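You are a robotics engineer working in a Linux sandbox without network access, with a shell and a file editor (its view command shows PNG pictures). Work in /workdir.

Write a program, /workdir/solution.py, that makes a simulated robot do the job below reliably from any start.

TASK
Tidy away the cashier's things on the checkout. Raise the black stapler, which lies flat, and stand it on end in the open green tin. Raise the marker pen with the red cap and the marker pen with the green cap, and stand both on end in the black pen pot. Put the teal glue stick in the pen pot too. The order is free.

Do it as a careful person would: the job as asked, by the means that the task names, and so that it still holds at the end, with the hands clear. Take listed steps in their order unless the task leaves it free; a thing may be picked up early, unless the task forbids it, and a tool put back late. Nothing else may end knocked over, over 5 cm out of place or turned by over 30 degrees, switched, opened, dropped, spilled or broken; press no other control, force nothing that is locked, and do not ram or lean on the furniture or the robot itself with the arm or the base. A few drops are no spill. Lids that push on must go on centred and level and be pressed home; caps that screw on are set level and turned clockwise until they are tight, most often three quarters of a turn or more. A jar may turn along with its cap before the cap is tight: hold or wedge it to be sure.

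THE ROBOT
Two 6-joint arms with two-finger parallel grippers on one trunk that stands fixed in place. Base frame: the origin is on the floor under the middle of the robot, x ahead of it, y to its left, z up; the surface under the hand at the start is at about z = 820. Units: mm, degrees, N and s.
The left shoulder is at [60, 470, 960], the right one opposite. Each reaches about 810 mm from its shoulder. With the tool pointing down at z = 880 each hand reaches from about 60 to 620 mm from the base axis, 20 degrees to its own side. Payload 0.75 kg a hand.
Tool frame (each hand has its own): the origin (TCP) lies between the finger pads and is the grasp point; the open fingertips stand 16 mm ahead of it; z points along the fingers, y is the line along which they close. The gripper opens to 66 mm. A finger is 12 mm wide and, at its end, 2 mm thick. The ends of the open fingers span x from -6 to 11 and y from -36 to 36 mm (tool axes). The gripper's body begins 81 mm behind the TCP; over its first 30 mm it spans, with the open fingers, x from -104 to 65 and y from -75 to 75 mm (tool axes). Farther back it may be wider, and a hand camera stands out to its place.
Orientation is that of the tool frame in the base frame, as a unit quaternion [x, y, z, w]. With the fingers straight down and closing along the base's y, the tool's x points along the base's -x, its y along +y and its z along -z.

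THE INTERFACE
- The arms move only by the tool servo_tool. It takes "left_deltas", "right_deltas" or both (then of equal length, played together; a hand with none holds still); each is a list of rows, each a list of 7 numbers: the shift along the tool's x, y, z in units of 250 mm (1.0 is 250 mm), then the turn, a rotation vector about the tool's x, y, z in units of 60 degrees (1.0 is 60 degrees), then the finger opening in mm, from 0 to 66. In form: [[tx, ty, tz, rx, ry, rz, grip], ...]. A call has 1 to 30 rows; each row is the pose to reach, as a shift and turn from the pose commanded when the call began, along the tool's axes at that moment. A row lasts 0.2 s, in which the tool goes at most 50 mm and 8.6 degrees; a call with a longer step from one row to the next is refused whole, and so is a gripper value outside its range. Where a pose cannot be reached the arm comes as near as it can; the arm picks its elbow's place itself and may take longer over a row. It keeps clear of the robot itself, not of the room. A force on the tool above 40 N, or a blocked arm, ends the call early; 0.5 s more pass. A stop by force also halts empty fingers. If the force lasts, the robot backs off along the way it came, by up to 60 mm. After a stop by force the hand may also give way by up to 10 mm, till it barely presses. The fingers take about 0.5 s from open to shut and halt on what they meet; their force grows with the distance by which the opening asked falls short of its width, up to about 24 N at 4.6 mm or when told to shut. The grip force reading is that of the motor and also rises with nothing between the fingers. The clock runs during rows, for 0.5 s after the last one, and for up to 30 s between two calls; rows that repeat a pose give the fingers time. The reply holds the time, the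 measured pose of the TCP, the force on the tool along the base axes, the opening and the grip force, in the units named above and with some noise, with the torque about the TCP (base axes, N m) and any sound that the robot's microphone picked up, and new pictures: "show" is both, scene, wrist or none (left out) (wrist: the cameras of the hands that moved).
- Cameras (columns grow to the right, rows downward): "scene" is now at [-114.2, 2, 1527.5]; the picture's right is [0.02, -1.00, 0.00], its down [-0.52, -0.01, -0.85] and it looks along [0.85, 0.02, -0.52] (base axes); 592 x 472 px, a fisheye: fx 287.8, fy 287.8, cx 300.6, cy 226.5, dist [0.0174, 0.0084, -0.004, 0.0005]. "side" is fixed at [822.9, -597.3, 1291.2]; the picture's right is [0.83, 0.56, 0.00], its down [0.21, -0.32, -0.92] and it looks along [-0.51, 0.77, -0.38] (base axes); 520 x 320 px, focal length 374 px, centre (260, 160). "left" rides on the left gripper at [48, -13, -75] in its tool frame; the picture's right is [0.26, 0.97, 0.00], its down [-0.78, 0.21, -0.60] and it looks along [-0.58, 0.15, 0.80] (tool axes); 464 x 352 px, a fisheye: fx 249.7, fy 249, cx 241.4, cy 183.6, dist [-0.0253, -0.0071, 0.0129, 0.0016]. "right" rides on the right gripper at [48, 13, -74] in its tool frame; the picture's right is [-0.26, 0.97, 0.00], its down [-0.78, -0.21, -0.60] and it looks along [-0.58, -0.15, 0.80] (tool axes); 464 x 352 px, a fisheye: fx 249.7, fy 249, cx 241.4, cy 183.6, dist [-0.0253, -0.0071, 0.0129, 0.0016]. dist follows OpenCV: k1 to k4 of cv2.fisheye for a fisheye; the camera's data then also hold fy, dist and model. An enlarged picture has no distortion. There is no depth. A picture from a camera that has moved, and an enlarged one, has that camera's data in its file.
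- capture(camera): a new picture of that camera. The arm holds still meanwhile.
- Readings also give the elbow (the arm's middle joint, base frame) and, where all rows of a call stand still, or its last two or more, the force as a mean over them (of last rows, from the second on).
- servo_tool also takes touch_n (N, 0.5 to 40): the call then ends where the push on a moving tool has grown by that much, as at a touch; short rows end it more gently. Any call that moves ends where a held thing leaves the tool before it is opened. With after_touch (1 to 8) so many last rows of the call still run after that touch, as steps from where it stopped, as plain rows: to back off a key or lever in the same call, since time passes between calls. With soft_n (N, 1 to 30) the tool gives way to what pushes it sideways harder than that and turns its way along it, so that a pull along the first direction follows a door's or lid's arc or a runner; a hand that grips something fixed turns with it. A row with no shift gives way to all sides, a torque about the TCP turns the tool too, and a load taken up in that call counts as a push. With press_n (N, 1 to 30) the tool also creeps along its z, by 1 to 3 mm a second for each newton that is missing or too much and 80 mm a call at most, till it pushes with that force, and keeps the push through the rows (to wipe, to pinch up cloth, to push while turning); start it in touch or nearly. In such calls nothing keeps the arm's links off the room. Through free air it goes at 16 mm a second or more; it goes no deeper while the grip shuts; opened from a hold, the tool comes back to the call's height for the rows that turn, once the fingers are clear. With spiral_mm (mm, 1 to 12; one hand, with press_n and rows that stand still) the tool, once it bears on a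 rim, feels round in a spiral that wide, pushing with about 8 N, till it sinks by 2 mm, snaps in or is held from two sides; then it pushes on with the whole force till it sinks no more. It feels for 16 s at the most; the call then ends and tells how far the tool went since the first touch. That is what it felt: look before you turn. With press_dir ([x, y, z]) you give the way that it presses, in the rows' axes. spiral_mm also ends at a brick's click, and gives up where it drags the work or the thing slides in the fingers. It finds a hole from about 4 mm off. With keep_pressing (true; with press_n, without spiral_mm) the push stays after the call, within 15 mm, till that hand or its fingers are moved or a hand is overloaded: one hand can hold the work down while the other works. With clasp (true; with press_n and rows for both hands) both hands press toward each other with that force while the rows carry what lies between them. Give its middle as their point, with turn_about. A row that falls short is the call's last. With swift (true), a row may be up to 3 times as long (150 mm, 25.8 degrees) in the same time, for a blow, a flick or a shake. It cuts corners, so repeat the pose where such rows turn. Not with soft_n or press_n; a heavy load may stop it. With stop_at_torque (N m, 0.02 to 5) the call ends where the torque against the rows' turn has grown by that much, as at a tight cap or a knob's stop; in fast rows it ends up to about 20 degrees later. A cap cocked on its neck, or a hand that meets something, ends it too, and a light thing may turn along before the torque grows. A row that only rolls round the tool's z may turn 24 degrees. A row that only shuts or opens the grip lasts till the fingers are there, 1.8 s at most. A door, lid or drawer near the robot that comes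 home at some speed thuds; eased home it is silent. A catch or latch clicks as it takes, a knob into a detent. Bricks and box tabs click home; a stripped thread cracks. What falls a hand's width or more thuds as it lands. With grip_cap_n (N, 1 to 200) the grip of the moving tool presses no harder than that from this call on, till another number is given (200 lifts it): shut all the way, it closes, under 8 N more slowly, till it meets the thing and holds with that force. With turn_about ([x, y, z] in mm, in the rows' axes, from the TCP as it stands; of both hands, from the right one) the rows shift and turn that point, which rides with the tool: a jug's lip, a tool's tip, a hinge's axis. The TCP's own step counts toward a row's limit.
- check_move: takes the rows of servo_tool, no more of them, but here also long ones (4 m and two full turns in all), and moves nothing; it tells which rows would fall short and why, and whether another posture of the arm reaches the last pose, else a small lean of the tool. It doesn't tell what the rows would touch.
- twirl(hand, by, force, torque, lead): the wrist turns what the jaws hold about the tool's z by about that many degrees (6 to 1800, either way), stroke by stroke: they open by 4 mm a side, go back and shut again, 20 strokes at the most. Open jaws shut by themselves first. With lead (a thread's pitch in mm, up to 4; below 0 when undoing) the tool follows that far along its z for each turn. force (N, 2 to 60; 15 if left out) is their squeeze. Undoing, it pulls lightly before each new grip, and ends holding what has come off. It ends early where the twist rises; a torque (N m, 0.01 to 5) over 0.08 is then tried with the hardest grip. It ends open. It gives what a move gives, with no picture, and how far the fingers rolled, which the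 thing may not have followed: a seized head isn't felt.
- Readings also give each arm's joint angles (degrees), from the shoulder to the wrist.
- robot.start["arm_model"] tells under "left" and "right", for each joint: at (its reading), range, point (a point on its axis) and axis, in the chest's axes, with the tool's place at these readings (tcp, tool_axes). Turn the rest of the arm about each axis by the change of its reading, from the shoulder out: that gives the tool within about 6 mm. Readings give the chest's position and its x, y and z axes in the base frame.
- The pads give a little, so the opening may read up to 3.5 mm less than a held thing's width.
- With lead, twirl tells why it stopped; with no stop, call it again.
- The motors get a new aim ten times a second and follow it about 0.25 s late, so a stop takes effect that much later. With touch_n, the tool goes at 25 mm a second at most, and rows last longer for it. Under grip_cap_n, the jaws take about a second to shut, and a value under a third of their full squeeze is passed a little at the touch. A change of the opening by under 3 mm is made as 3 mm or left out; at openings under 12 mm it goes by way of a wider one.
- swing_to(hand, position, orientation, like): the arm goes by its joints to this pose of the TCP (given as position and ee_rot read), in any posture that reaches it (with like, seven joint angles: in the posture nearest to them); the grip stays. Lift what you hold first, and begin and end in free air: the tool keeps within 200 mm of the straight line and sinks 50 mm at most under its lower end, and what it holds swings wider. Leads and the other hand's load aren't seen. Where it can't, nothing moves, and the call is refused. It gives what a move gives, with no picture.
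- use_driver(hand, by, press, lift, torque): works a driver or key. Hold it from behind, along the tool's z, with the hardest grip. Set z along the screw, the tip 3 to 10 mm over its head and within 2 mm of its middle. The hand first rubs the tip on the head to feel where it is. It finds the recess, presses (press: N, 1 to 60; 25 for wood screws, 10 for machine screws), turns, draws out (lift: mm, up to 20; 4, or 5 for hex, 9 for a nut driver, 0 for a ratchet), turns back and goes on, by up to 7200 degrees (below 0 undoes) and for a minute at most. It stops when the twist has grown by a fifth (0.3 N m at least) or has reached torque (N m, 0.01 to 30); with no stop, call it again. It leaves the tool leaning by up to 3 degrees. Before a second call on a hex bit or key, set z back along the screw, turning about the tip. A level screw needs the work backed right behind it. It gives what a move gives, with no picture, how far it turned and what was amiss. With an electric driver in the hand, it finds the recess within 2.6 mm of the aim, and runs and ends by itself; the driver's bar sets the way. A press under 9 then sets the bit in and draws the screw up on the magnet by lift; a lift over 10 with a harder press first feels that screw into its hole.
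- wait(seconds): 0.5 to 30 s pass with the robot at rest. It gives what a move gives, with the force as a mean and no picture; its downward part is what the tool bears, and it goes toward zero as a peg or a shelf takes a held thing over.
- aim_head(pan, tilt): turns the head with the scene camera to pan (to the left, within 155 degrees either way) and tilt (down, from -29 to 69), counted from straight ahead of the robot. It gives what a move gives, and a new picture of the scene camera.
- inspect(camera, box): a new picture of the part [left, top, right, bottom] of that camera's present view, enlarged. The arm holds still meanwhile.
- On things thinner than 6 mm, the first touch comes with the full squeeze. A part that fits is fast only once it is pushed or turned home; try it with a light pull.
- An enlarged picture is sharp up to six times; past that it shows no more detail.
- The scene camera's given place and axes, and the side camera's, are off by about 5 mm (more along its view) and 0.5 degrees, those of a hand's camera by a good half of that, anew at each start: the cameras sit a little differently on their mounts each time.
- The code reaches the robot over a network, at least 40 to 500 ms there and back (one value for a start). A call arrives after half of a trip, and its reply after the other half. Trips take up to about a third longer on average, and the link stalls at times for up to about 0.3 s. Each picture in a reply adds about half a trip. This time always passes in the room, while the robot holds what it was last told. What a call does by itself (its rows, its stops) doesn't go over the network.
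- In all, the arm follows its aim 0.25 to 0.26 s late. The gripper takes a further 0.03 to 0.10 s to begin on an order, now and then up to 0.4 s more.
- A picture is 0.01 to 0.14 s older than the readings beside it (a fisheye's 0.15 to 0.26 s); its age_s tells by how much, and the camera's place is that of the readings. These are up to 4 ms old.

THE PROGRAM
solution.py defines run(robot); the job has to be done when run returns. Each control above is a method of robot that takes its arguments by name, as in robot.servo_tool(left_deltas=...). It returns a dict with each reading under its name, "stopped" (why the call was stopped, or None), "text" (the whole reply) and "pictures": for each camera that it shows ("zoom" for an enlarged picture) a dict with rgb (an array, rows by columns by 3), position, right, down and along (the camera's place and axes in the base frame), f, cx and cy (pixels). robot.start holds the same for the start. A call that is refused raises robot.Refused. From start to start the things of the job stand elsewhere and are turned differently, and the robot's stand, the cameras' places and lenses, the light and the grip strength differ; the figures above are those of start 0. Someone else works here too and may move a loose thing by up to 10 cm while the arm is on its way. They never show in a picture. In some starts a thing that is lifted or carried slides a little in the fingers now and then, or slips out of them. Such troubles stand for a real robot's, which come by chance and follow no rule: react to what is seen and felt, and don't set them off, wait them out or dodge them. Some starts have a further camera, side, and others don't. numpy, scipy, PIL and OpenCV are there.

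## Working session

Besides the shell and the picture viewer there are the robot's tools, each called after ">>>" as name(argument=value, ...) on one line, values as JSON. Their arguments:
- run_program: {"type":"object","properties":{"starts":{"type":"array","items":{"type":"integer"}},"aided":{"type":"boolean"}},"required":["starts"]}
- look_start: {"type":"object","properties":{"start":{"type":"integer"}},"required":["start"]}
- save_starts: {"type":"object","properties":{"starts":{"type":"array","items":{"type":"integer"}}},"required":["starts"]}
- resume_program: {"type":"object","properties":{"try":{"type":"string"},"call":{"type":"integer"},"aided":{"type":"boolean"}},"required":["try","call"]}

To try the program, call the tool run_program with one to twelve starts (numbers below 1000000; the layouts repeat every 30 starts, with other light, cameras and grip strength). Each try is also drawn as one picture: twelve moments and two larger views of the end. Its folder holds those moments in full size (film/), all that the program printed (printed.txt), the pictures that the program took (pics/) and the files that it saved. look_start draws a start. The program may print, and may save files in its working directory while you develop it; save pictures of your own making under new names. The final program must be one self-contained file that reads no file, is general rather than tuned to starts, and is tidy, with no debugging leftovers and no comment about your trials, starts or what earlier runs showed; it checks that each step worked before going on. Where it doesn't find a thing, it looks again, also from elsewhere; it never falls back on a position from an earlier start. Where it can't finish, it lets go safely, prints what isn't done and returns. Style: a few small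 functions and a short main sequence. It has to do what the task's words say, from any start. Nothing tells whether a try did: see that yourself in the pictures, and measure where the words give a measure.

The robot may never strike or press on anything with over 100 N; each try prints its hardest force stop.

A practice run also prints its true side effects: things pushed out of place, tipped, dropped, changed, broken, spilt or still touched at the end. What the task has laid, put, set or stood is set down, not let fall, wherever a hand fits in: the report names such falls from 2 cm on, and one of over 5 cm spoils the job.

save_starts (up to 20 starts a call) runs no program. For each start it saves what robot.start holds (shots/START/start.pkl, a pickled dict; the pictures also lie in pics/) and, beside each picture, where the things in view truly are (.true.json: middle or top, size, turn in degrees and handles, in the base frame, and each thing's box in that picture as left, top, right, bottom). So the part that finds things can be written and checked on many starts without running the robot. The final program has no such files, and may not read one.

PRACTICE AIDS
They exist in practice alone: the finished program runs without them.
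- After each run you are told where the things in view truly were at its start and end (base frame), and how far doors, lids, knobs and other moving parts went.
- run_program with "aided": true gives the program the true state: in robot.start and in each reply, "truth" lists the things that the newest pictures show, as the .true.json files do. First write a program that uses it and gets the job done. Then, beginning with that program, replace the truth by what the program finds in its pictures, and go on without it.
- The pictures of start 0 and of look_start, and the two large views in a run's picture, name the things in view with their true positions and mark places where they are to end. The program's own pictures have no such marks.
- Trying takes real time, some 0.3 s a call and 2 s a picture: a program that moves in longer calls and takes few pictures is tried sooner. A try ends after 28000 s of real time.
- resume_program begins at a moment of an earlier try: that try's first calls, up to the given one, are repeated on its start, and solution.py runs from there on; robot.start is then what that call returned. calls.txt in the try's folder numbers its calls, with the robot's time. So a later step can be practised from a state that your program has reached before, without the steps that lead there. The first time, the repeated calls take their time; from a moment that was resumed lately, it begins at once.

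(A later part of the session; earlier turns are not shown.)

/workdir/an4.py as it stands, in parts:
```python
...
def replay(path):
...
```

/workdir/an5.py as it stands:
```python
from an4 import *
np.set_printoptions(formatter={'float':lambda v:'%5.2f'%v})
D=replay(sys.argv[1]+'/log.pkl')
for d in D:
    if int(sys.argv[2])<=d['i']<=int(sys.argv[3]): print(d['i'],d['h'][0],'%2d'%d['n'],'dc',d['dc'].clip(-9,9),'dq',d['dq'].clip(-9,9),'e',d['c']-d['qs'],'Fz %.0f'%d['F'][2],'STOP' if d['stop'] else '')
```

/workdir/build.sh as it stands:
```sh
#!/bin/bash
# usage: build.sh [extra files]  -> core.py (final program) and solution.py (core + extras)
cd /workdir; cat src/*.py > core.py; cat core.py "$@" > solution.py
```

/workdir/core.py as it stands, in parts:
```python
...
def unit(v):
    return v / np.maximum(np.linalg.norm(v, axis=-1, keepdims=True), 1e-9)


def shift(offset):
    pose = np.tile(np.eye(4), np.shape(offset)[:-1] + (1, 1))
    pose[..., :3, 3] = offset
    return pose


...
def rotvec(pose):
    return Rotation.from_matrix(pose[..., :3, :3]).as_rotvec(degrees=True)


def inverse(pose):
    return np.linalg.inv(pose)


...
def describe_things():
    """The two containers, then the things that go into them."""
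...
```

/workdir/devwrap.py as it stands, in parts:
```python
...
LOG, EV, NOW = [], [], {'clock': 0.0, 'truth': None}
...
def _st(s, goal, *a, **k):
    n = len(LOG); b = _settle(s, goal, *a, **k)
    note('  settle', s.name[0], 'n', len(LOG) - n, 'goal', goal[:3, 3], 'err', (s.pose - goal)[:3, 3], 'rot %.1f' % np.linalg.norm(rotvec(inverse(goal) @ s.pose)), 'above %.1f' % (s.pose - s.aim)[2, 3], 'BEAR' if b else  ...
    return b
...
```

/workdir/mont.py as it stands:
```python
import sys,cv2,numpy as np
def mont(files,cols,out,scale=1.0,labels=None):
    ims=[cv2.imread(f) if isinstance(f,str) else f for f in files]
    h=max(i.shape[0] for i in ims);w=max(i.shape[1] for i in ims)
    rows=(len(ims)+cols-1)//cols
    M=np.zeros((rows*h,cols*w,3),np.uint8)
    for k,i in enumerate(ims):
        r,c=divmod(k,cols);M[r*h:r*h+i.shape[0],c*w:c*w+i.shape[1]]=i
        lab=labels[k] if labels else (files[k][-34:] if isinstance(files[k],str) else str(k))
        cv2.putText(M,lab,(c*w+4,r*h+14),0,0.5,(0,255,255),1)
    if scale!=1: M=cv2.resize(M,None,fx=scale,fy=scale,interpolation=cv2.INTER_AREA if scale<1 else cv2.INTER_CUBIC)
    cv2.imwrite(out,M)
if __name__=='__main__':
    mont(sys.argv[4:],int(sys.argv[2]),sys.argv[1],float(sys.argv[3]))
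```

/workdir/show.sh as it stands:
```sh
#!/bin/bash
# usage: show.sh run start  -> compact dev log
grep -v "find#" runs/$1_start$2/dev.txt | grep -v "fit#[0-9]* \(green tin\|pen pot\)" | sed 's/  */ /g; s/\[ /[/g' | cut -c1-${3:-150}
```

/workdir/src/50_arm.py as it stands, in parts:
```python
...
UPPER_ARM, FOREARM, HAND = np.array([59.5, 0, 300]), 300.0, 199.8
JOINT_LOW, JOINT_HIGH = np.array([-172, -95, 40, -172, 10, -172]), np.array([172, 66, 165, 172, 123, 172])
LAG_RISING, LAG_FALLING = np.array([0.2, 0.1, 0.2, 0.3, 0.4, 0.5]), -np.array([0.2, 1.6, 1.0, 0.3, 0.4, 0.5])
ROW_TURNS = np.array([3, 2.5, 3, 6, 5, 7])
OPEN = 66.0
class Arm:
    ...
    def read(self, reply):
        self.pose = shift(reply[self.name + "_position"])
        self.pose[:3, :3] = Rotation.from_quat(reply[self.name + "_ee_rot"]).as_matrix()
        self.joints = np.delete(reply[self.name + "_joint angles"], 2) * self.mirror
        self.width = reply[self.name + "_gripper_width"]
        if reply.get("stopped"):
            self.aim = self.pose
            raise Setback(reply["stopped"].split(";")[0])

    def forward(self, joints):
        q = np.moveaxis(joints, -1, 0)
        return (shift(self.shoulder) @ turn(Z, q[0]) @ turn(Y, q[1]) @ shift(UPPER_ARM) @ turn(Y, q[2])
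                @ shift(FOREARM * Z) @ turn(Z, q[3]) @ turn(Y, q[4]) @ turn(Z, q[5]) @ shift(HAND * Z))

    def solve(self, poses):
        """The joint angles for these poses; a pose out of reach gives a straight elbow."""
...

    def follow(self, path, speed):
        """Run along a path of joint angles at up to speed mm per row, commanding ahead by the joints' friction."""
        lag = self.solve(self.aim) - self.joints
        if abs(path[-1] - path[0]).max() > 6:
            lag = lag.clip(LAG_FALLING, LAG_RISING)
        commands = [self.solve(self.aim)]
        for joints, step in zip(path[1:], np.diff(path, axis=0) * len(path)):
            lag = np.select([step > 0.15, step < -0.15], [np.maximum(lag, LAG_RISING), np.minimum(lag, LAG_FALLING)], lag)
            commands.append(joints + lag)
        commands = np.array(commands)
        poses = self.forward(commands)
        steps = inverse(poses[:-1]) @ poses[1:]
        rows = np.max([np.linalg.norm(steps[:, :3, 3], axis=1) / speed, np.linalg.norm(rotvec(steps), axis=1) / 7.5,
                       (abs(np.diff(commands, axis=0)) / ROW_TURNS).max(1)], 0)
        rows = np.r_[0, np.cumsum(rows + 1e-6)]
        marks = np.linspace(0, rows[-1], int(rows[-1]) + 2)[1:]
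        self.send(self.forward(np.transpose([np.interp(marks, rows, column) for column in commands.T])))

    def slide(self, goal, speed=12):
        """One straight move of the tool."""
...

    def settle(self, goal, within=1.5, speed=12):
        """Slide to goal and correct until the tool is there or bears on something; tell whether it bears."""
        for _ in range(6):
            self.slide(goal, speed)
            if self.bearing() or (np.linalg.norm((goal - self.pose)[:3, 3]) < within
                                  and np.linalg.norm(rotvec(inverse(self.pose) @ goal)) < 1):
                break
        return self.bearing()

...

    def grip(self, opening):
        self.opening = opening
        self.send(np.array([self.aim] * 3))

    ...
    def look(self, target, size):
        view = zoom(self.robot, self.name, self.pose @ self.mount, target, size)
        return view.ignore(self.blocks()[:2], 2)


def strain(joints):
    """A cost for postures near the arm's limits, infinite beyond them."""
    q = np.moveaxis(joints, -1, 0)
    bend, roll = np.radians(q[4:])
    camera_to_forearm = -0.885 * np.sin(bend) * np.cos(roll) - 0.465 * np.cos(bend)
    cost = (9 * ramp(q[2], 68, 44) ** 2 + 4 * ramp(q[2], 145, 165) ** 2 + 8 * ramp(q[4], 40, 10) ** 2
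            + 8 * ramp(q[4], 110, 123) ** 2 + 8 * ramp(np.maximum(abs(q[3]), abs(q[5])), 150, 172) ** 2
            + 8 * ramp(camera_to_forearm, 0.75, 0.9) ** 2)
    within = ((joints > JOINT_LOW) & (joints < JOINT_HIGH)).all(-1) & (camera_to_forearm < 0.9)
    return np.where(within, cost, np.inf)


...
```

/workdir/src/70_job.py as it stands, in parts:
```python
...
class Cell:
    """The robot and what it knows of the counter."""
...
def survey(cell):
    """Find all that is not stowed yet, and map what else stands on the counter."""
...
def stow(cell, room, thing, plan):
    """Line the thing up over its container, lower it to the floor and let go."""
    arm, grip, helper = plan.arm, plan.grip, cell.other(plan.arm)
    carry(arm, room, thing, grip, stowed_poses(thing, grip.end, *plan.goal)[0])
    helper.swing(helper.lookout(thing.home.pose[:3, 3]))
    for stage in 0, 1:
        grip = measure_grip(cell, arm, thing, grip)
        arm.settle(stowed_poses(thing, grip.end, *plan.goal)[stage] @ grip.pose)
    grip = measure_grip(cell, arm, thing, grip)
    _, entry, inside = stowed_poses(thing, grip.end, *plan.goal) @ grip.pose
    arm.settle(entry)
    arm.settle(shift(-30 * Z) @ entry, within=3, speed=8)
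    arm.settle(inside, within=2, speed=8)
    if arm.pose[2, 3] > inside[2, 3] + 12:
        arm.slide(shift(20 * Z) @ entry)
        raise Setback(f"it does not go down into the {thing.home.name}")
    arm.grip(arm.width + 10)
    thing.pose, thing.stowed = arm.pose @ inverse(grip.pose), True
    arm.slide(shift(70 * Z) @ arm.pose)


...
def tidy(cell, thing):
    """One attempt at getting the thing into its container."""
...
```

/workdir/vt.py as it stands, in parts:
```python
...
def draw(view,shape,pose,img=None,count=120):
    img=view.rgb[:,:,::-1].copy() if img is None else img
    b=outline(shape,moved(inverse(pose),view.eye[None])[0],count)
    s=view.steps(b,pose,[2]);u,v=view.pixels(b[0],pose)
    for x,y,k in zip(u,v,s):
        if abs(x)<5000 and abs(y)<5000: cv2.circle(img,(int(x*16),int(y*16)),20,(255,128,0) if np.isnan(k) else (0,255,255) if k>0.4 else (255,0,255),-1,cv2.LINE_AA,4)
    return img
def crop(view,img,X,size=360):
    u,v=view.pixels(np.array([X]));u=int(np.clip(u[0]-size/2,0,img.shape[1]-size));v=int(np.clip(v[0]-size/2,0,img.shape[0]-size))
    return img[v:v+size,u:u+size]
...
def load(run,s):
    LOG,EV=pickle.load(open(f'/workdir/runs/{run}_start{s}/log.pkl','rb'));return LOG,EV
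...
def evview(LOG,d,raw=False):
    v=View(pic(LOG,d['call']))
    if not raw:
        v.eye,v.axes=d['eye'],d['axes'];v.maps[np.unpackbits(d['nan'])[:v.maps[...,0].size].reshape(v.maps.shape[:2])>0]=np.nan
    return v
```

View /workdir/view/a.png

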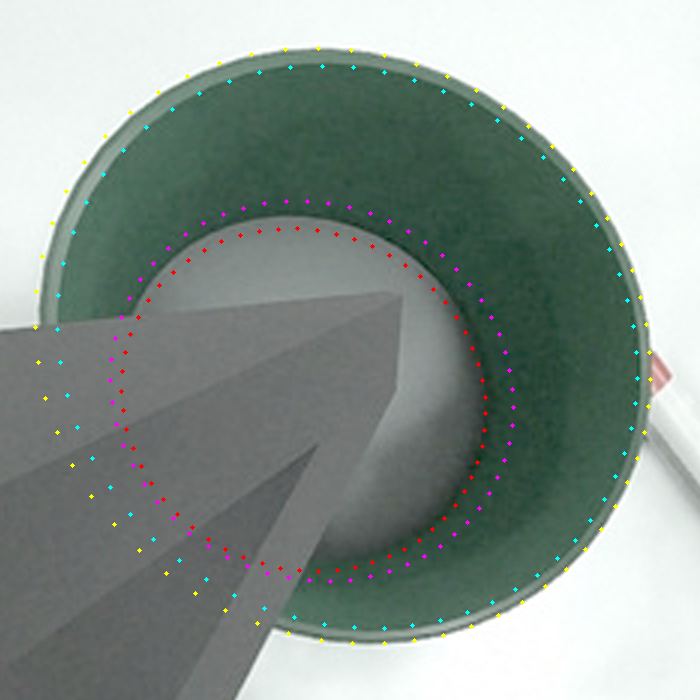

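```bash
cd /workdir && for s in 4 5 3; do echo == $s; ./show.sh 013 $s 135 | awk '/PLAN/{on=($4=="stapler")} on' | grep -E "PLAN|BEAR|fit#.*tilt [1-9]|grip l [0-9]+ |STOP" | awk '/fit#/{f=$0;next} {if(f)print f; f=""; print}' | grep -v "grip l 62"; done
```

```text
== 4
 4.0 c18 PLAN#14 stapler left cost 7.9 e+1 s44 t14 B [0. 300. 9.] 0.6s
 29.7 c31 PLAN#22 stapler left cost 7.8 e+1 s44 t14 B [0. 300. 9.] 0.4s
 44.3 c38 grip l 0 w 37.0 f 27.9
 68.5 c59 fit#33 stapler d [-2.4 -2.8 1.7] rot [-4.6 4.1 0.6] sup [0.02, 0.03] err [-37.8 59.2 -15.4] tilt 161 yaw 120.0
 83.3 c69 settle l n 1 goal [632.8 82.6 948. ] err [-0.2 -4.5 28. ] rot 2.7 above 29.6 BEAR F [3.5, -2.7, 16.7] w 27.7
 96.4 c73 settle l n 1 goal [383.6 319.8 839. ] err [1.9 0.7 6.3] rot 0.9 above 7.5 BEAR F [-2.5, 6.5, 25.6] w 29.8
 301.1 c225 PLAN#87 stapler left cost 10.1 e+1 s44 t14 B [0. 300. 9.] 0.4s
 314.7 c232 grip l 0 w 37.3 f 28.1
 339.1 c253 fit#98 stapler d [4.4 3.2 -6.1] rot [-4.5 -1.1 4. ] sup [0.04, 0.01] err [-19.4 67.8 -15. ] tilt 162 yaw 122.0
 363.1 c270 grip l 47 w 47.0 f 0.2
== 5
 5.4 c18 PLAN#14 stapler left cost 13.2 e-1 s44 t14 B [0. 120. 9.] 0.4s
 40.7 c30 grip l 0 w 30.2 f 33.1
 66.2 c50 fit#25 stapler d [1.7 0. -4.3] rot [-0.1 1.2 -0.2] sup [0.59, 0.48] err [-14. 11.2 -0.9] tilt 89 yaw -174.0
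 82.2 c58 settle l n 1 goal [626.2 13.8 952.2] err [0.6 -0.9 18.6] rot 1.9 above 10.6 BEAR F [-15.8, 11.5, 13.9] w 30.2
 94.5 c62 settle l n 1 goal [375.6 126.3 838.9] err [-0.1 -2.7 10.5] rot 0.9 above 12.1 BEAR F [4.2, -1.1, 22.6] w 30.0
 111.3 c76 PLAN#32 stapler left cost 13.5 e-1 s44 t14 B [0. 120. 9.] 0.5s
 133.8 c86 grip l 0 w 30.2 f 32.7
 160.8 c107 fit#43 stapler d [-9.2 -0.4 3.5] rot [-0.3 1.5 6.1] sup [0.49, 0.62] err [-16.9 11.5 0.2] tilt 89 yaw 168.0
 183.8 c120 settle l n 1 goal [629.3 15.3 951.7] err [1. -0.9 21.5] rot 2.1 above 13.8 BEAR F [-19.3, 12.5, 13.5] w 30.5
 196.2 c124 settle l n 1 goal [374.4 124.9 839. ] err [-1.7 -4.3 12. ] rot 1.3 above 13.6 BEAR F [-1.1, 1.8, 21.5] w 30.2
 482.7 c295 PLAN#106 stapler left cost 12.7 e-1 s44 t14 B [0. 120. 9.] 0.4s
 502.3 c306 grip l 0 w 30.0 f 32.7
 526.7 c325 fit#117 stapler d [0.2 -0.7 -4.5] rot [0.5 -2.7 -1.2] sup [0.57, 0.1] err [-10.5 11. -4.1] tilt 90 yaw 14.0
 541.9 c333 settle l n 1 goal [622.8 19.9 955.5] err [1.6 -0.5 16.8] rot 1.5 above 8.9 BEAR F [-16.9, 13.2, 12.2] w 30.2
 554.4 c337 settle l n 1 goal [371.1 121.6 839. ] err [0.5 -1.3 11.3] rot 0.7 above 12.9 BEAR F [-0.2, 5.6, 24.0] w 30.2
 571.1 c348 PLAN#121 stapler left cost 13.2 e-1 s44 t14 B [0. 120. 9.] 0.4s
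 592.0 c359 grip l 0 w 30.0 f 33.2
 620.4 c381 fit#132 stapler d [1.9 0.1 -1.9] rot [0.1 2.3 -0.2] sup [0.58, 0.05] err [4.3 10.9 -13.7] tilt 88 yaw 162.0
 640.6 c393 settle l n 2 goal [605.7 19.9 964.3] err [0.8 -1. 6.1] rot 0.8 above 12.9 BEAR F [2.8, -1.3, 9.5] w 30.2
 641.9 c394 grip l 40 w 40.3 f 0.0
== 3
 5.4 c18 PLAN#14 stapler left cost 4.8 e-1 s44 t21 A [0. 108. 0.] 0.5s
 45.7 c30 grip l 0 w 28.4 f 33.0
 66.3 c45 fit#25 stapler d [-0.2 0.6 -1.3] rot [-0. 0.8 1.3] sup [0.66, 0.69] err [8. 15.2 -2. ] tilt 90 yaw 21.0
 85.4 c56 settle l n 1 goal [560.5 67.7 937.5] err [3.5 -1.1 28.3] rot 2.8 above 30.0 BEAR F [4.5, 1.4, 22.4] w 27.5
 95.0 c59 settle l n 1 goal [470.4 291.1 840.9] err [-1.2 -1.3 5.5] rot 0.2 above 7.1 BEAR F [1.3, -5.3, 17.4] w 27.5
 114.1 c73 PLAN#32 stapler left cost 5.1 e-1 s44 t35 B [0. 120. 0.] 0.5s
 142.5 c86 grip l 0 w 29.3 f 33.0
 166.7 c104 fit#43 stapler d [-0. 1. -3.] rot [0. -1.1 0.2] sup [0.54, 0.48] err [5.6 13.8 -0.8] tilt 91 yaw 6.0
 187.8 c116 settle l n 1 goal [551.8 78.4 944.1] err [2. -3.9 27.9] rot 2.9 above 29.4 BEAR F [4.3, -1.2, 22.6] w 31.9
 198.2 c119 settle l n 1 goal [477.4 296.5 838.5] err [-2.9 -2.8 12.1] rot 0.6 above 13.6 BEAR F [-9.4, -0.5, 21.9] w 31.7
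 446.3 c268 PLAN#97 stapler left cost 6.6 e-1 s44 t28 B [0. 108. 0.] 0.5s
 467.5 c277 grip l 0 w 29.3 f 32.8
 491.1 c295 fit#108 stapler d [-4.1 -0.9 2.6] rot [0.9 -1.1 -0. ] sup [0.66, 0.56] err [4.9 14.9 -0.9] tilt 89 yaw 57.0
 512.8 c307 settle l n 1 goal [561.8 67.6 946.3] err [2.5 -2.3 28.2] rot 2.7 above 29.9 BEAR F [4.5, 0.8, 22.0] w 27.2
 524.9 c311 settle l n 1 goal [483.5 303.6 838.9] err [0.2 -3.5 7. ] rot 1.1 above 8.6 BEAR F [5.7, -7.5, 11.3] w 26.6
 544.4 c323 PLAN#113 stapler left cost 6.1 e-1 s44 t21 A [0. 108. 0.] 0.5s
 572.1 c337 grip l 0 w 28.8 f 32.9
 595.8 c354 fit#124 stapler d [0.7 0.3 -1.2] rot [0.2 1.2 -1.1] sup [0.61, 0.57] err [8.6 14.9 -2.8] tilt 90 yaw 22.0
 614.9 c364 settle l n 1 goal [555.5 71.1 940.1] err [0.7 -3. 26.4] rot 2.7 above 28.2 BEAR F [2.1, 1.0, 20.6] w 28.8
 624.7 c367 settle l n 1 goal [489.5 316. 840.9] err [2.4 -0.5 6.5] rot 0.8 above 8.1 BEAR F [0.1, -4.5, 17.9] w 28.8
 693.5 c409 PLAN#143 stapler left cost 5.9 e-1 s44 t28 B [0. 108. 0.] 0.5s
 717.2 c422 PLAN#150 stapler left cost 5.8 e+1 s44 t28 A [0. 288. 0.] 0.5s
```

```bash
cd /workdir && python - <<'E'
p='src/50_arm.py';s=open(p).read()
s=s.replace('''LAG_RISING, LAG_FALLING = np.array([0.2, 0.1, 0.2, 0.3, 0.4, 0.5]), -np.array([0.2, 1.6, 1.0, 0.3, 0.4, 0.5])
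''','')
a=s.index('    def follow(');b=s.index('        poses = self.forward(commands)')
s=s[:a]+'''    def follow(self, path, speed):
        """Run along a path of joint angles at up to speed mm per row, commanding ahead by the joints' lag."""
        lag, commands = self.solve(self.aim) - self.joints, [self.solve(self.aim)]
        for joints, step in zip(path[1:], np.diff(path, axis=0) * len(path)):
            falling, rising = lags(joints)
            if abs(path[-1] - path[0]).max() > 3:
                lag = lag.clip(falling, rising)
            lag = np.select([step > 0.25, step < -0.25], [np.maximum(lag, rising), np.minimum(lag, falling)], lag)
            commands.append(joints + lag)
        commands = np.array(commands)
'''+s[b:]
a=s.index('    def settle(');b=s.index('    def grip(')
s=s[:a]+'''    def settle(self, goal, within=2.5, speed=12):
        """Slide to goal and correct until the tool is there or bears on something; tell whether it bears."""
        for _ in range(5):
            self.slide(goal, speed)
            if self.bearing() or (np.linalg.norm((goal - self.pose)[:3, 3] * [1, 1, 0.7]) < within
                                  and np.linalg.norm(rotvec(inverse(self.pose) @ goal)) < within / 2):
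                break
        return self.bearing()

    def bearing(self):
        """Whether the tool rests on something, so that the shoulder trails by more than its friction explains."""
        return self.upthrust > 14 or (self.solve(self.aim) - self.joints - lags(self.joints)[1])[1] > 0.7

'''+s[b:]
s=s.replace('''        self.width = reply[self.name + "_gripper_width"]
''','''        self.width, self.upthrust = reply[self.name + "_gripper_width"], reply[self.name + "_wrist_force"][2]
''')
s=s.replace('''def strain(joints):''','''def lags(joints):
    """How far each joint trails its command as its angle falls and as it rises. The arm's weight adds to that."""
    upper, fore = np.radians([joints[1], joints[1] + joints[2]])
    lever = UPPER_ARM @ [np.cos(upper), 0, np.sin(upper)] + 0.8 * FOREARM * np.sin(fore)
    return (np.array([-0.15, -0.45 - lever / 200, -0.85, -0.15, -0.25, -0.25]),
            np.array([0.15, 0.85 - lever / 360, 0.05, 0.15, 0.2, 0.25]))


def strain(joints):''')
open(p,'w').write(s)
p='src/20_shapes.py';s=open(p).read()
s=s.replace('bite=18','bite=13');open(p,'w').write(s)
p='src/70_job.py';s=open(p).read()
s=s.replace("arm.settle(shift(-30 * Z) @ entry, within=3, speed=8)","arm.settle(shift(-30 * Z) @ entry, within=4, speed=8)").replace("arm.settle(inside, within=2, speed=8)","arm.settle(inside, speed=8)")
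open(p,'w').write(s)
p='devwrap.py';s=open(p).read()
s=s.replace("'above %.1f' % (s.pose - s.aim)[2, 3]","'e2 %.2f' % (s.solve(s.aim) - s.joints - lags(s.joints)[1])[1]")
open(p,'w').write(s)
E
cat > exp3.py <<'E'
_grips = grips
def grips(thing): return [g for g in _grips(thing) if thing.round or g.end > 0]
def _run(robot):
    cell = Cell(robot); survey(cell)
    if cell.things[2].pose[1, 3] < 300 and cell.things[2].pose[0, 3] > 450:
        thing = cell.things[4]; thing.home = cell.things[0]; thing.lean = 12
    else: thing = cell.things[2]
    try: tidy(cell, thing)
    except Setback as e: print(e)
    cell.look(thing.home.pose[:3, 3] + 30 * Z, 360)
E
./build.sh devwrap.py exp3.py
```

```text
(no output)
```

>>> run_program(starts=[0,3,4], aided=true)

```text
start 0: the program ran to its end; ended at 98 s after 55 calls; force stops 0; side effects: none; picture: runs/015_start0/film.png
truly, at the start (base frame, mm): stapler middle [484.0, 264.0, 836.0], turned 57.0 degrees; marker pen middle [370.0, 255.0, 829.0], turned -82.0 degrees; pot of pens top [436.0, -7.0, 824.0], turned 14.0 degrees; marker pen middle [591.0, -138.0, 829.0], turned -95.0 degrees; glue stick middle [432.0, -165.0, 868.0], turned -113.0 degrees; pen pot middle [436.0, -7.0, 869.0], turned 14.0 degrees; stapler arm middle [485.0, 265.0, 861.0], turned to -0.0 degrees (shut 0.0, open 9.0); coffee tin middle [590.0, 9.0, 875.0], turned -69.0 degrees
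truly, at the end (base frame, mm): stapler middle [484.0, 264.0, 836.0], turned 57.0 degrees; marker pen middle [370.0, 255.0, 829.0], turned -82.0 degrees; pot of pens top [436.0, -7.0, 824.0], turned 14.0 degrees; marker pen middle [590.0, -152.0, 829.0], turned -93.0 degrees; glue stick middle [432.0, -165.0, 868.0], turned -113.0 degrees; stapler arm middle [485.0, 265.0, 861.0], turned to -0.0 degrees (shut 0.0, open 9.0); snowman figure middle [628.0, 585.0, 987.0], turned 1.0 degrees; food tin middle [592.0, -549.0, 875.0], turned -69.0 degrees; shoe polish jar middle [593.0, 467.0, 857.0], turned 1.0 degrees; tea box middle [609.0, -418.0, 860.0], turned -77.0 degrees
truly, parts that move: stapler arm turns from 0 (shut) to 9 (open) degrees: -0 at the start, -0 to -0 on the way, -0 at the end; checkout second drawer slides from 0 (shut) to 640 (open) mm: 0 at the start, 0 to 0 on the way, 0 at the end
it does not go down into the green tin

start 3: the program ran to its end; ended at 51 s after 30 calls; force stops 0; side effects: none; picture: runs/015_start3/film.png
truly, at the start (base frame, mm): stapler middle [465.0, 331.0, 836.0], turned 85.0 degrees; marker pen middle [315.0, 381.0, 829.0], turned -47.0 degrees; pot of pens top [381.0, -36.0, 824.0], turned 96.0 degrees; marker pen middle [525.0, -56.0, 829.0], turned -139.0 degrees; glue stick middle [580.0, -187.0, 868.0], turned -107.0 degrees; pen pot middle [381.0, -36.0, 869.0], turned 96.0 degrees; stapler arm middle [465.0, 332.0, 861.0], turned to -0.0 degrees (shut 0.0, open 9.0); coffee tin middle [567.0, 71.0, 875.0], turned 77.0 degrees; shoe polish jar middle [572.0, 516.0, 857.0], turned 3.0 degrees; produce bag roll middle [697.0, 309.0, 856.0], turned 41.0 degrees
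truly, at the end (base frame, mm): stapler middle [499.0, 265.0, 836.0], turned 78.0 degrees; marker pen middle [315.0, 381.0, 829.0], turned -47.0 degrees; pot of pens top [381.0, -36.0, 824.0], turned 96.0 degrees; marker pen middle [525.0, -56.0, 829.0], turned -139.0 degrees; glue stick middle [580.0, -187.0, 868.0], turned -107.0 degrees; snowman figure middle [603.0, 636.0, 987.0], turned 3.0 degrees; stapler arm middle [499.0, 267.0, 861.0], turned to -0.0 degrees (shut 0.0, open 9.0); shoe polish jar middle [572.0, 516.0, 857.0], turned 3.0 degrees; food tin middle [609.0, -499.0, 875.0], turned -67.0 degrees
truly, parts that move: stapler arm turns from 0 (shut) to 9 (open) degrees: -0 at the start, -0 to -0 on the way, -0 at the end
the fingers missed it

start 4: the program ran to its end; ended at 29 s after 25 calls; force stops 0; side effects: none; picture: runs/015_start4/film.png
truly, at the start (base frame, mm): stapler middle [405.0, 280.0, 836.0], turned 112.0 degrees; grounds tin top [631.0, 86.0, 824.0], turned -58.0 degrees; marker pen middle [302.0, 301.0, 829.0], turned -73.0 degrees; pot of pens top [395.0, 83.0, 824.0], turned -79.0 degrees; marker pen middle [497.0, -49.0, 829.0], turned 6.0 degrees; glue stick middle [454.0, -144.0, 868.0], turned 97.0 degrees; pen pot middle [395.0, 83.0, 869.0], turned -79.0 degrees; stapler arm middle [404.0, 281.0, 861.0], turned to -0.0 degrees (shut 0.0, open 9.0); food tin middle [580.0, -453.0, 875.0], turned -68.0 degrees; coffee tin middle [631.0, 86.0, 875.0], turned -58.0 degrees; food tin middle [604.0, -552.0, 875.0], turned -87.0 degrees; tea box middle [594.0, -322.0, 860.0], turned -75.0 degrees
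truly, at the end (base frame, mm): stapler middle [405.0, 280.0, 836.0], turned 112.0 degrees; grounds tin top [631.0, 86.0, 824.0], turned -58.0 degrees; marker pen middle [302.0, 301.0, 829.0], turned -73.0 degrees; pot of pens top [395.0, 83.0, 824.0], turned -79.0 degrees; marker pen middle [497.0, -49.0, 829.0], turned 6.0 degrees; glue stick middle [454.0, -144.0, 868.0], turned 97.0 degrees; stapler arm middle [404.0, 281.0, 861.0], turned to -0.0 degrees (shut 0.0, open 9.0); food tin middle [580.0, -453.0, 875.0], turned -68.0 degrees; shoe polish jar middle [559.0, 562.0, 857.0], turned 3.0 degrees; snowman figure middle [592.0, 682.0, 987.0], turned 3.0 degrees; food tin middle [604.0, -552.0, 875.0], turned -87.0 degrees; tea box middle [594.0, -322.0, 860.0], turned -75.0 degrees
truly, parts that move: stapler arm turns from 0 (shut) to 9 (open) degrees: -0 at the start, -0 to -0 on the way, -0 at the end
it is not where it was
```

```bash
cd /workdir; for s in 0 3 4; do echo == $s; sed -n '/PLAN/,$p' runs/015_start$s/dev.txt | sed 's/  */ /g; s/\[ /[/g' | cut -c1-150; done; cat > ov.py <<'E'
# usage: ov.py cols size run:start:ev[,ev..] ...
from vt import *
import sys
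SHN={t.name:t.shape for t in describe_things()}
def tile(v,name,pose,size,mm=260):
    im=draw(v,SHN[name],pose);n=int(min(im.shape[0],mm*v.lens[0,0]/np.linalg.norm(pose[:3,3]-v.eye)/max(.5,(unit(pose[:3,3]-v.eye)@v.axes[2])**2)))
    return cv2.resize(crop(v,im,pose[:3,3],n),(size,size),interpolation=cv2.INTER_AREA)
if __name__=='__main__':
    ims=[];lab=[]
    for a in sys.argv[3:]:
        run,s,evs=a.split(':');LOG,EV=load(run,s)
        for k in map(int,evs.split(',')):
            e=EV[k]
            for d,su in zip(e['views'],e['sup']):
                ims.append(tile(evview(LOG,d),e['name'],e['pose'],int(sys.argv[2])));lab.append('%s #%d %.2f'%(s,k,su))
    mont(ims,int(sys.argv[1]),'view/a.png',1,lab)
E
```

```text
== 0
 5.2 c18 PLAN#14 red marker right cost 17.2 e+1 s47 t0 B [255. 72. 9.] 2.7s
 29.5 c21 find#15 red marker [595.6 -125.2 821.8] d [11.8 11.5 -7.3] x [-1.2 -9.9 -0. ] sup 0.75 err [4.6 12.8 -7.2] tilt 0 yaw -95.0
 31.8 c22 settle r n 1 goal [572.2 -144.8 871.9] err [0.6 0.9 4.6] rot 0.7 e2 0.54 F [-8.9, -5.6, 3.1] w 48.0
 31.8 c23 fit#16 red marker d [-2.5 -3.7 1.3] rot [-1. 0.3 1. ] sup [0.74] err [2.1 9.1 -6. ] tilt 0 yaw -95.0
 33.6 c24 settle r n 1 goal [584.8 -175.2 834.1] err [-2.6 9.3 13.6] rot 1.2 e2 1.10 BEAR F [3.9, 9.1, 18.4] w 48.8
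 35.0 c25 grip r 0 w 17.2 f 24.5
 50.1 c32 find#17 green tin [582.6 10.2 875. ] d [0.2 0.2 0. ] x [0. -0. 10.] sup 0.65 err [-7.4 1.2 0. ] tilt 0 yaw -69.0
 50.1 c32 fit#18 green tin d [17.2 -21.2 16.3] rot [-2.7 -1. 0.5] sup [0.72] err [9.8 -20.1 16.3] tilt 0 yaw -69.0
 50.1 c32 fit#19 red marker d [-7.5 3.5 16.8] rot [-1.2 -0.7 -1.1] sup [0.71, 0.67] err [-8.6 1.2 2.5] tilt 100 yaw -111.0
 51.9 c33 settle r n 1 goal [580.2 -31.4 1062.9] err [-0.5 -1.1 -1.5] rot 0.3 e2 0.27 F [-16.7, -9.2, 3.9] w 16.8
 51.9 c35 find#20 green tin [583. 10.5 875. ] d [0.4 0.4 -0. ] x [0. 0. 10.] sup 0.61 err [-7. 1.5 0. ] tilt 0 yaw -69.0
 51.9 c35 fit#21 green tin d [16.3 -19.3 16.4] rot [-2.7 -1.6 0.5] sup [0.72] err [9.3 -17.8 16.4] tilt 0 yaw -69.0
 51.9 c35 fit#22 red marker d [2.1 0.3 -0.9] rot [0.2 -0.1 2.9] sup [0.69, 0.63] err [-6.3 2. 0.5] tilt 100 yaw -103.0
 54.0 c36 settle r n 1 goal [577.5 -31.3 1035.9] err [-1.7 -0.2 -0.4] rot 0.6 e2 0.22 F [2.6, 0.1, 4.3] w 16.8
 54.0 c38 find#23 green tin [582.2 9.8 875. ] d [-0.8 -0.7 -0. ] x [-0. 0. 10.] sup 0.62 err [-7.8 0.8 -0. ] tilt 0 yaw -69.0
 54.0 c38 fit#24 green tin d [17.2 -18.6 16.6] rot [-2.3 -1.5 0.2] sup [0.67] err [9.3 -17.7 16.6] tilt 0 yaw -69.0
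 54.0 c38 fit#25 red marker d [1.3 -0.4 1.2] rot [0.1 -0.4 4.5] sup [0.74, 0.7] err [-5.9 1.5 0.8] tilt 100 yaw -106.0
 56.9 c40 settle r n 2 goal [573.9 -31.3 1034.7] err [0.9 -0.2 -1.3] rot 0.4 e2 -2.72 F [18.1, 9.9, -7.7] w 16.8
 59.1 c41 settle r n 1 goal [573.9 -31.3 1004.7] err [-0.2 0.7 -1. ] rot 0.3 e2 -0.03 F [2.4, 2.4, 5.8] w 16.8
 61.7 c42 settle r n 1 goal [573.9 -31.3 925.7] err [1.2 0.5 19.6] rot 2.0 e2 1.28 BEAR F [-12.7, -8.4, 13.0] w 16.8
 79.7 c47 settle r n 1 goal [577. -183.4 830.1] err [2.3 1.1 12.3] rot 0.9 e2 1.01 BEAR F [-3.8, -0.7, 13.9] w 16.8
 81.1 c48 grip r 48 w 44.8 f 0.1
 97.5 c55 END
== 3
 5.4 c18 PLAN#14 stapler left cost 6.6 e+1 s38 t14 A [0. 288. 9.] 0.2s
 30.8 c21 find#15 stapler [465. 333.4 852.3] d [-9.5 -1.5 2.4] x [1.2 9.9 0.2] sup 0.92 err [-0. 2.4 16.3] tilt 0 yaw 85.0
 33.8 c22 settle l n 1 goal [470.5 380.1 908.6] err [-0.1 -0. 0.7] rot 0.1 e2 0.12 F [4.3, 0.7, 7.0] w 61.9
 33.8 c23 fit#16 stapler d [0.6 -3.6 0.9] rot [0.6 -1.2 0.6] sup [0.88] err [-24.4 48.9 17.3] tilt 0 yaw 79.0
 36.4 c24 settle l n 1 goal [469.7 367.7 858.4] err [0.9 0.1 0.9] rot 0.2 e2 -0.10 F [4.3, 0.0, 5.8] w 61.9
 38.2 c25 grip l 0 w 0.0 f 25.4
 41.0 c26 grip l 62 w 61.9 f 0.0
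 49.9 c30 END
== 4
 4.0 c18 PLAN#14 stapler left cost 7.3 e+1 s44 t14 B [0. 300. 9.] 0.2s
 22.3 c21 find#15 stapler [402. 279.9 838. ] d [0.6 1.7 -12. ] x [4. -9.2 0. ] sup 0.89 err [-3. -0.1 2. ] tilt 0 yaw 112.0
 29.1 c25 END
```

```bash
cd /workdir && python ov.py 4 320 015:0:15,16,19,25 015:3:15,16 015:4:15 015:0:17,18
```

```text
(no output)
```

View /workdir/view/a.png

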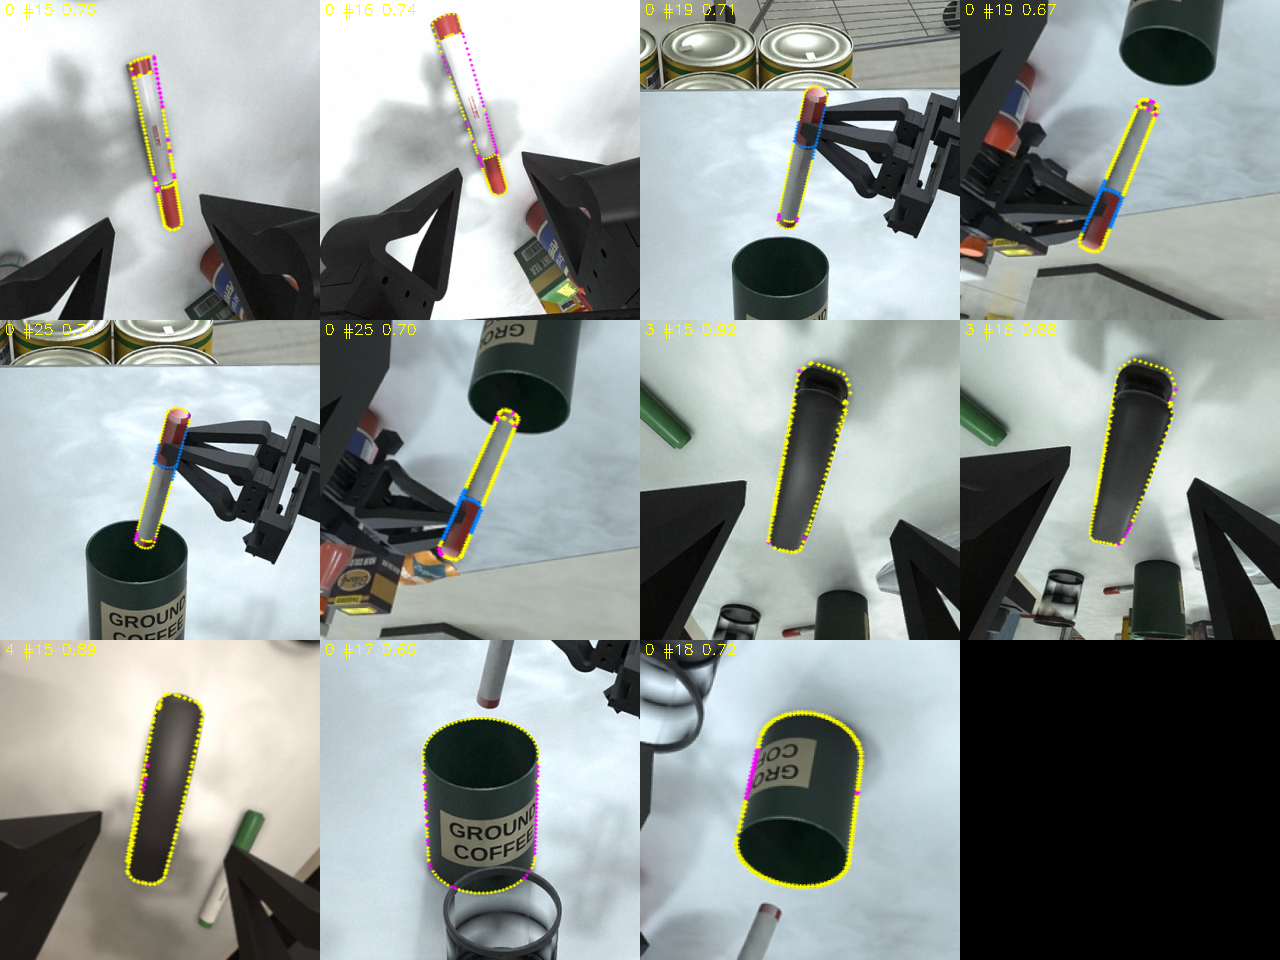

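```bash
cd /workdir && for s in 0 3; do echo == $s; ./show.sh 013 $s 135 | awk '/PLAN/{on=($4=="green")} on' | grep -B5 "left the tool"; done; python an5.py runs/013_start0 53 55; python - <<'E'
from an4 import *
D=[d for p in sorted(glob.glob(f'runs/01[35]_*/log.pkl')) for d in replay(p)]
for lo in range(40,100,6):
    F=[np.linalg.norm(d['F']) for d in D if lo<=d['qs'][2]<lo+6]
    if F: print(lo,len(F),np.percentile(F,[50,90,100]).round())
print([(d['qs'].round(),d['F']) for d in D if d['stop'] and '43 N' in d['stop']])
E
```

```text
== 0
 262.6 c248 PLAN#148 green marker left cost 3.4 e+1 s47 t21 A [345. 276. 0.] 1.3s
 289.1 c254 settle l n 3 goal [388.6 179. 880.2] err [-1.2 -0.1 -3.4] rot 0.4 above -23.5 F [-1.8, 1.6, -8.2] w 47.6
 289.1 c255 fit#150 green marker d [-2. 6.1 3.9] rot [-0.8 -0.5 -0.5] sup [0.72] err [-1.8 -9.9 -6.3] tilt 0 yaw -82.0
 293.1 c258 settle l n 3 goal [377. 198.9 835. ] err [0.3 -1.9 3. ] rot 0.6 above 7.7 BEAR F [3.1, -6.2, 12.5] w 48.4
 294.5 c259 grip l 0 w 19.2 f 24.1
 299.2 c261 STOP stopped in row 9 (left hand): the held thing left the tool; the commanded pose is now the measured one
 305.6 c272 PLAN#158 green marker right cost 3.3 e+1 s47 t21 A [330. 96. 0.] 1.1s
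 323.6 c277 settle r n 2 goal [317.1 74.1 880.1] err [0. 0.9 -1.7] rot 0.2 above -25.2 F [-0.8, -8.2, -4.6] w 47.6
 323.6 c278 fit#160 green marker d [3.8 -3.8 2.6] rot [1.5 0.2 0.9] sup [0.74] err [-11.4 26.5 -1.2] tilt 162 yaw -107.0
 326.6 c280 settle r n 2 goal [350.9 77.6 840.6] err [-5.7 5.5 9.5] rot 1.3 above 17.4 BEAR F [-11.6, 2.1, 23.3] w 47.2
 327.4 c281 STOP stopped in row 1 (right hand): the force on the tool passed its limit at 40 N (the readings are from after the stop); 
 329.6 c282 STOP stopped in row 5 (right hand): the held thing left the tool; the commanded pose is now the measured one
== 3
 644.1 c379 PLAN#129 green marker left cost 11.2 e+1 s47 t0 B [195. 336. 0.] 1.0s
 655.7 c382 settle l n 1 goal [327.9 359.9 883.4] err [0.8 -2. 1.2] rot 0.5 above -2.9 F [-10.9, 7.5, 1.0] w 47.7
 655.7 c383 fit#131 green marker d [2.2 -1.9 -1.4] rot [-0.4 -0.1 -0. ] sup [0.82] err [5.6 -1.6 1.3] tilt 0 yaw -47.0
 660.2 c386 settle l n 3 goal [350.9 343.4 839.7] err [-0.1 -0.8 -0.2] rot 0.2 above -7.0 F [14.8, -8.5, -2.4] w 47.5
 661.9 c387 grip l 0 w 18.7 f 30.9
 664.3 c388 STOP stopped in row 4 (left hand): the held thing left the tool; the commanded pose is now the measured one
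53 l 14 dc [ 0.77 -8.86 -9.00  9.00  9.00 -9.00] dq [ 0.37 -3.40 -9.00  9.00  9.00 -9.00] e [ 0.17 -3.09 -1.81 -0.00  0.54 -0.16] Fz -12 
54 l 18 dc [-4.04 -4.30  9.00  9.00  9.00  9.00] dq [-5.17 -9.00  9.00  9.00  9.00  9.00] e [ 1.29  1.99  0.93  0.20  0.43  0.27] Fz 23 
55 l 11 dc [ 0.40  4.85  3.35  1.34 -8.36 -4.44] dq [-1.10  0.04  1.17  1.10 -3.13 -2.11] e [ 2.78  6.79  3.12  0.44 -4.80 -2.06] Fz 2 STOP
46 6 [19. 33. 33.]
52 78 [16. 30. 33.]
58 154 [12. 28. 33.]
64 120 [16. 28. 35.]
70 89 [16. 22. 29.]
76 114 [15. 21. 28.]
82 84 [13. 22. 25.]
88 18 [16. 17. 17.]
94 43 [10. 18. 21.]
[(array([ -43.,   25.,   87.,   23.,   68., -107.]), array([ 0.3, -2.7,  2.1]))]
```

```bash
cd /workdir && python - <<'E'
from vt import *
LOG,EV=load('013',0);clock=0;last=None
for i,e in enumerate(LOG):
    clock=e['r'].get('clock',clock)
    if 250<i<330 and e['truth']:
        m=[(t['centre'],t['yaw'],t['tilt']) for t in e['truth'] if t['name']=='marker pen' and t['centre'][2]<880]
        if m and m!=last: print(i+1,clock,m);last=m
E
grep "find#.*green marker" runs/013_start0/dev.txt | sed -n '6,16p' | sed 's/  */ /g' | cut -c1-140;  sed -n '258,284p' runs/013_start0/calls.txt | tr '\n' ';'; python an5.py runs/013_start0 259 262
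```

```text
255 289.1 [([370.0, 255.0, 829.0], -82.0, 0)]
265 305.6 [([380.0, 95.0, 828.0], -107.0, 162)]
283 329.6 [([425.0, 74.0, 830.0], -114.0, 126)]
 262.6 c248 find#147 green marker [365.8 259.3 829. ] d [-0. -0. 0.] x [ 1.3 -9.9 0. ] sup 0.88 err [-4.2 4.3 0. ] tilt 0 yaw -82.0
 284.9 c251 find#149 green marker [370.2 239. 818.8] d [ 4.4 -20.2 -10.2] x [ 1.6 -9.9 0.4] sup 0.80 err [ 0.2 -16. -10.2] tilt 0 yaw -82.0
 305.6 c270 find#155 green marker [386. 224. 829.] d [ 20.2 -35.3 -0. ] x [-1. 9.9 -0. ] sup 0.17 err [ 6. 129. 1.] tilt 162 yaw -107.0
 305.6 c271 find#156 green marker [373.2 97.9 829. ] d [-1.8 -3.1 0. ] x [-3. -9.6 -0. ] sup 0.84 err [-6.8 2.9 1. ] tilt 162 yaw -107.0
 305.6 c272 find#157 green marker [372.4 98.1 829. ] d [32.4 81.1 -0. ] x [-2.8 -9.6 0. ] sup 0.82 err [-7.6 3.1 1. ] tilt 162 yaw -107.0
 320.1 c275 find#159 green marker [364.9 125.3 824.2] d [-8.4 27.4 -4.9] x [-2.7 -9.6 -0.4] sup 0.78 err [-15.1 30.3 -3.8] tilt 162 yaw -107
 329.6 c309 find#186 green marker [323.5 167.9 829. ] d [-49.7 70.1 -0. ] x [9.2 3.8 0. ] sup 0.01 err [-101.5 93.9 -1. ] tilt 126 yaw -114.
 329.6 c310 find#187 green marker [ 708. -458.2 829. ] d [-17. 42.8 0. ] x [ 2.1 -9.8 0. ] sup 0.47 err [ 282. -433.2 -63. ] tilt 90 yaw 48.
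 329.6 c311 find#188 green marker [ 714.9 -492. 829. ] d [-31.1 51. -0. ] x [-2.2 9.8 -0. ] sup 0.35 err [ 288.9 -467. -63. ] tilt 90 yaw 48
 329.6 c337 find#214 green marker [ 707.9 -458.2 829. ] d [-0.1 0. 0. ] x [ 2.2 -9.8 -0. ] sup 0.50 err [ 281.9 -433.2 -63. ] tilt 90 yaw 48
 329.6 c363 find#240 green marker [ 716. -493.7 829. ] d [ 8.1 -35.5 0. ] x [-2.3 9.7 -0. ] sup 0.37 err [ 290. -468.7 -63. ] tilt 90 yaw 48
258 293.1 s servo_tool;259 294.5 s servo_tool;260 296.2 s servo_tool;261 299.2 s servo_tool;262 303.8 s servo_tool;263 304.7 s servo_tool;264 305.6 s swing_to;265 305.6 s inspect;266 305.8 s inspect;267 306.2 s inspect;268 307.7 s inspect;269 308.3 s inspect;270 308.9 s inspect;271 310.2 s inspect;272 310.8 s inspect;273 317.1 s servo_tool;274 320.1 s servo_tool;275 320.2 s inspect;276 322.6 s servo_tool;277 323.6 s servo_tool;278 323.7 s inspect;279 325.6 s servo_tool;280 326.6 s servo_tool;281 327.4 s servo_tool;282 329.6 s servo_tool;283 329.6 s inspect;284 329.8 s inspect;259 l  3 dc [ 0.00  0.00  0.00 -0.00  0.00  0.00] dq [ 0.36  0.20  0.35  0.04  0.27 -0.51] e [ 0.25  0.72  0.34 -0.25  0.67 -0.07] Fz 10 
260 l  6 dc [-0.04 -5.84 -3.46 -0.06  5.70  1.22] dq [ 0.15 -2.55 -2.53 -0.26  6.28  1.00] e [ 0.07 -2.57 -0.59 -0.05  0.09  0.15] Fz -10 
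261 l 18 dc [ 3.73 -9.00 -9.00 -9.00 -9.00  9.00] dq [ 1.11 -9.00 -3.25 -9.00 -9.00  9.00] e [ 2.69  1.91 -7.00 -48.74 -28.33 25.86] Fz 4 STOP
262 l 18 dc [ 9.00 -9.00  9.00  9.00  9.00  9.00] dq [ 9.00 -9.00  9.00  9.00  9.00  9.00] e [-1.46 -0.16  0.01  1.28  0.47 -0.96] Fz 8 
```

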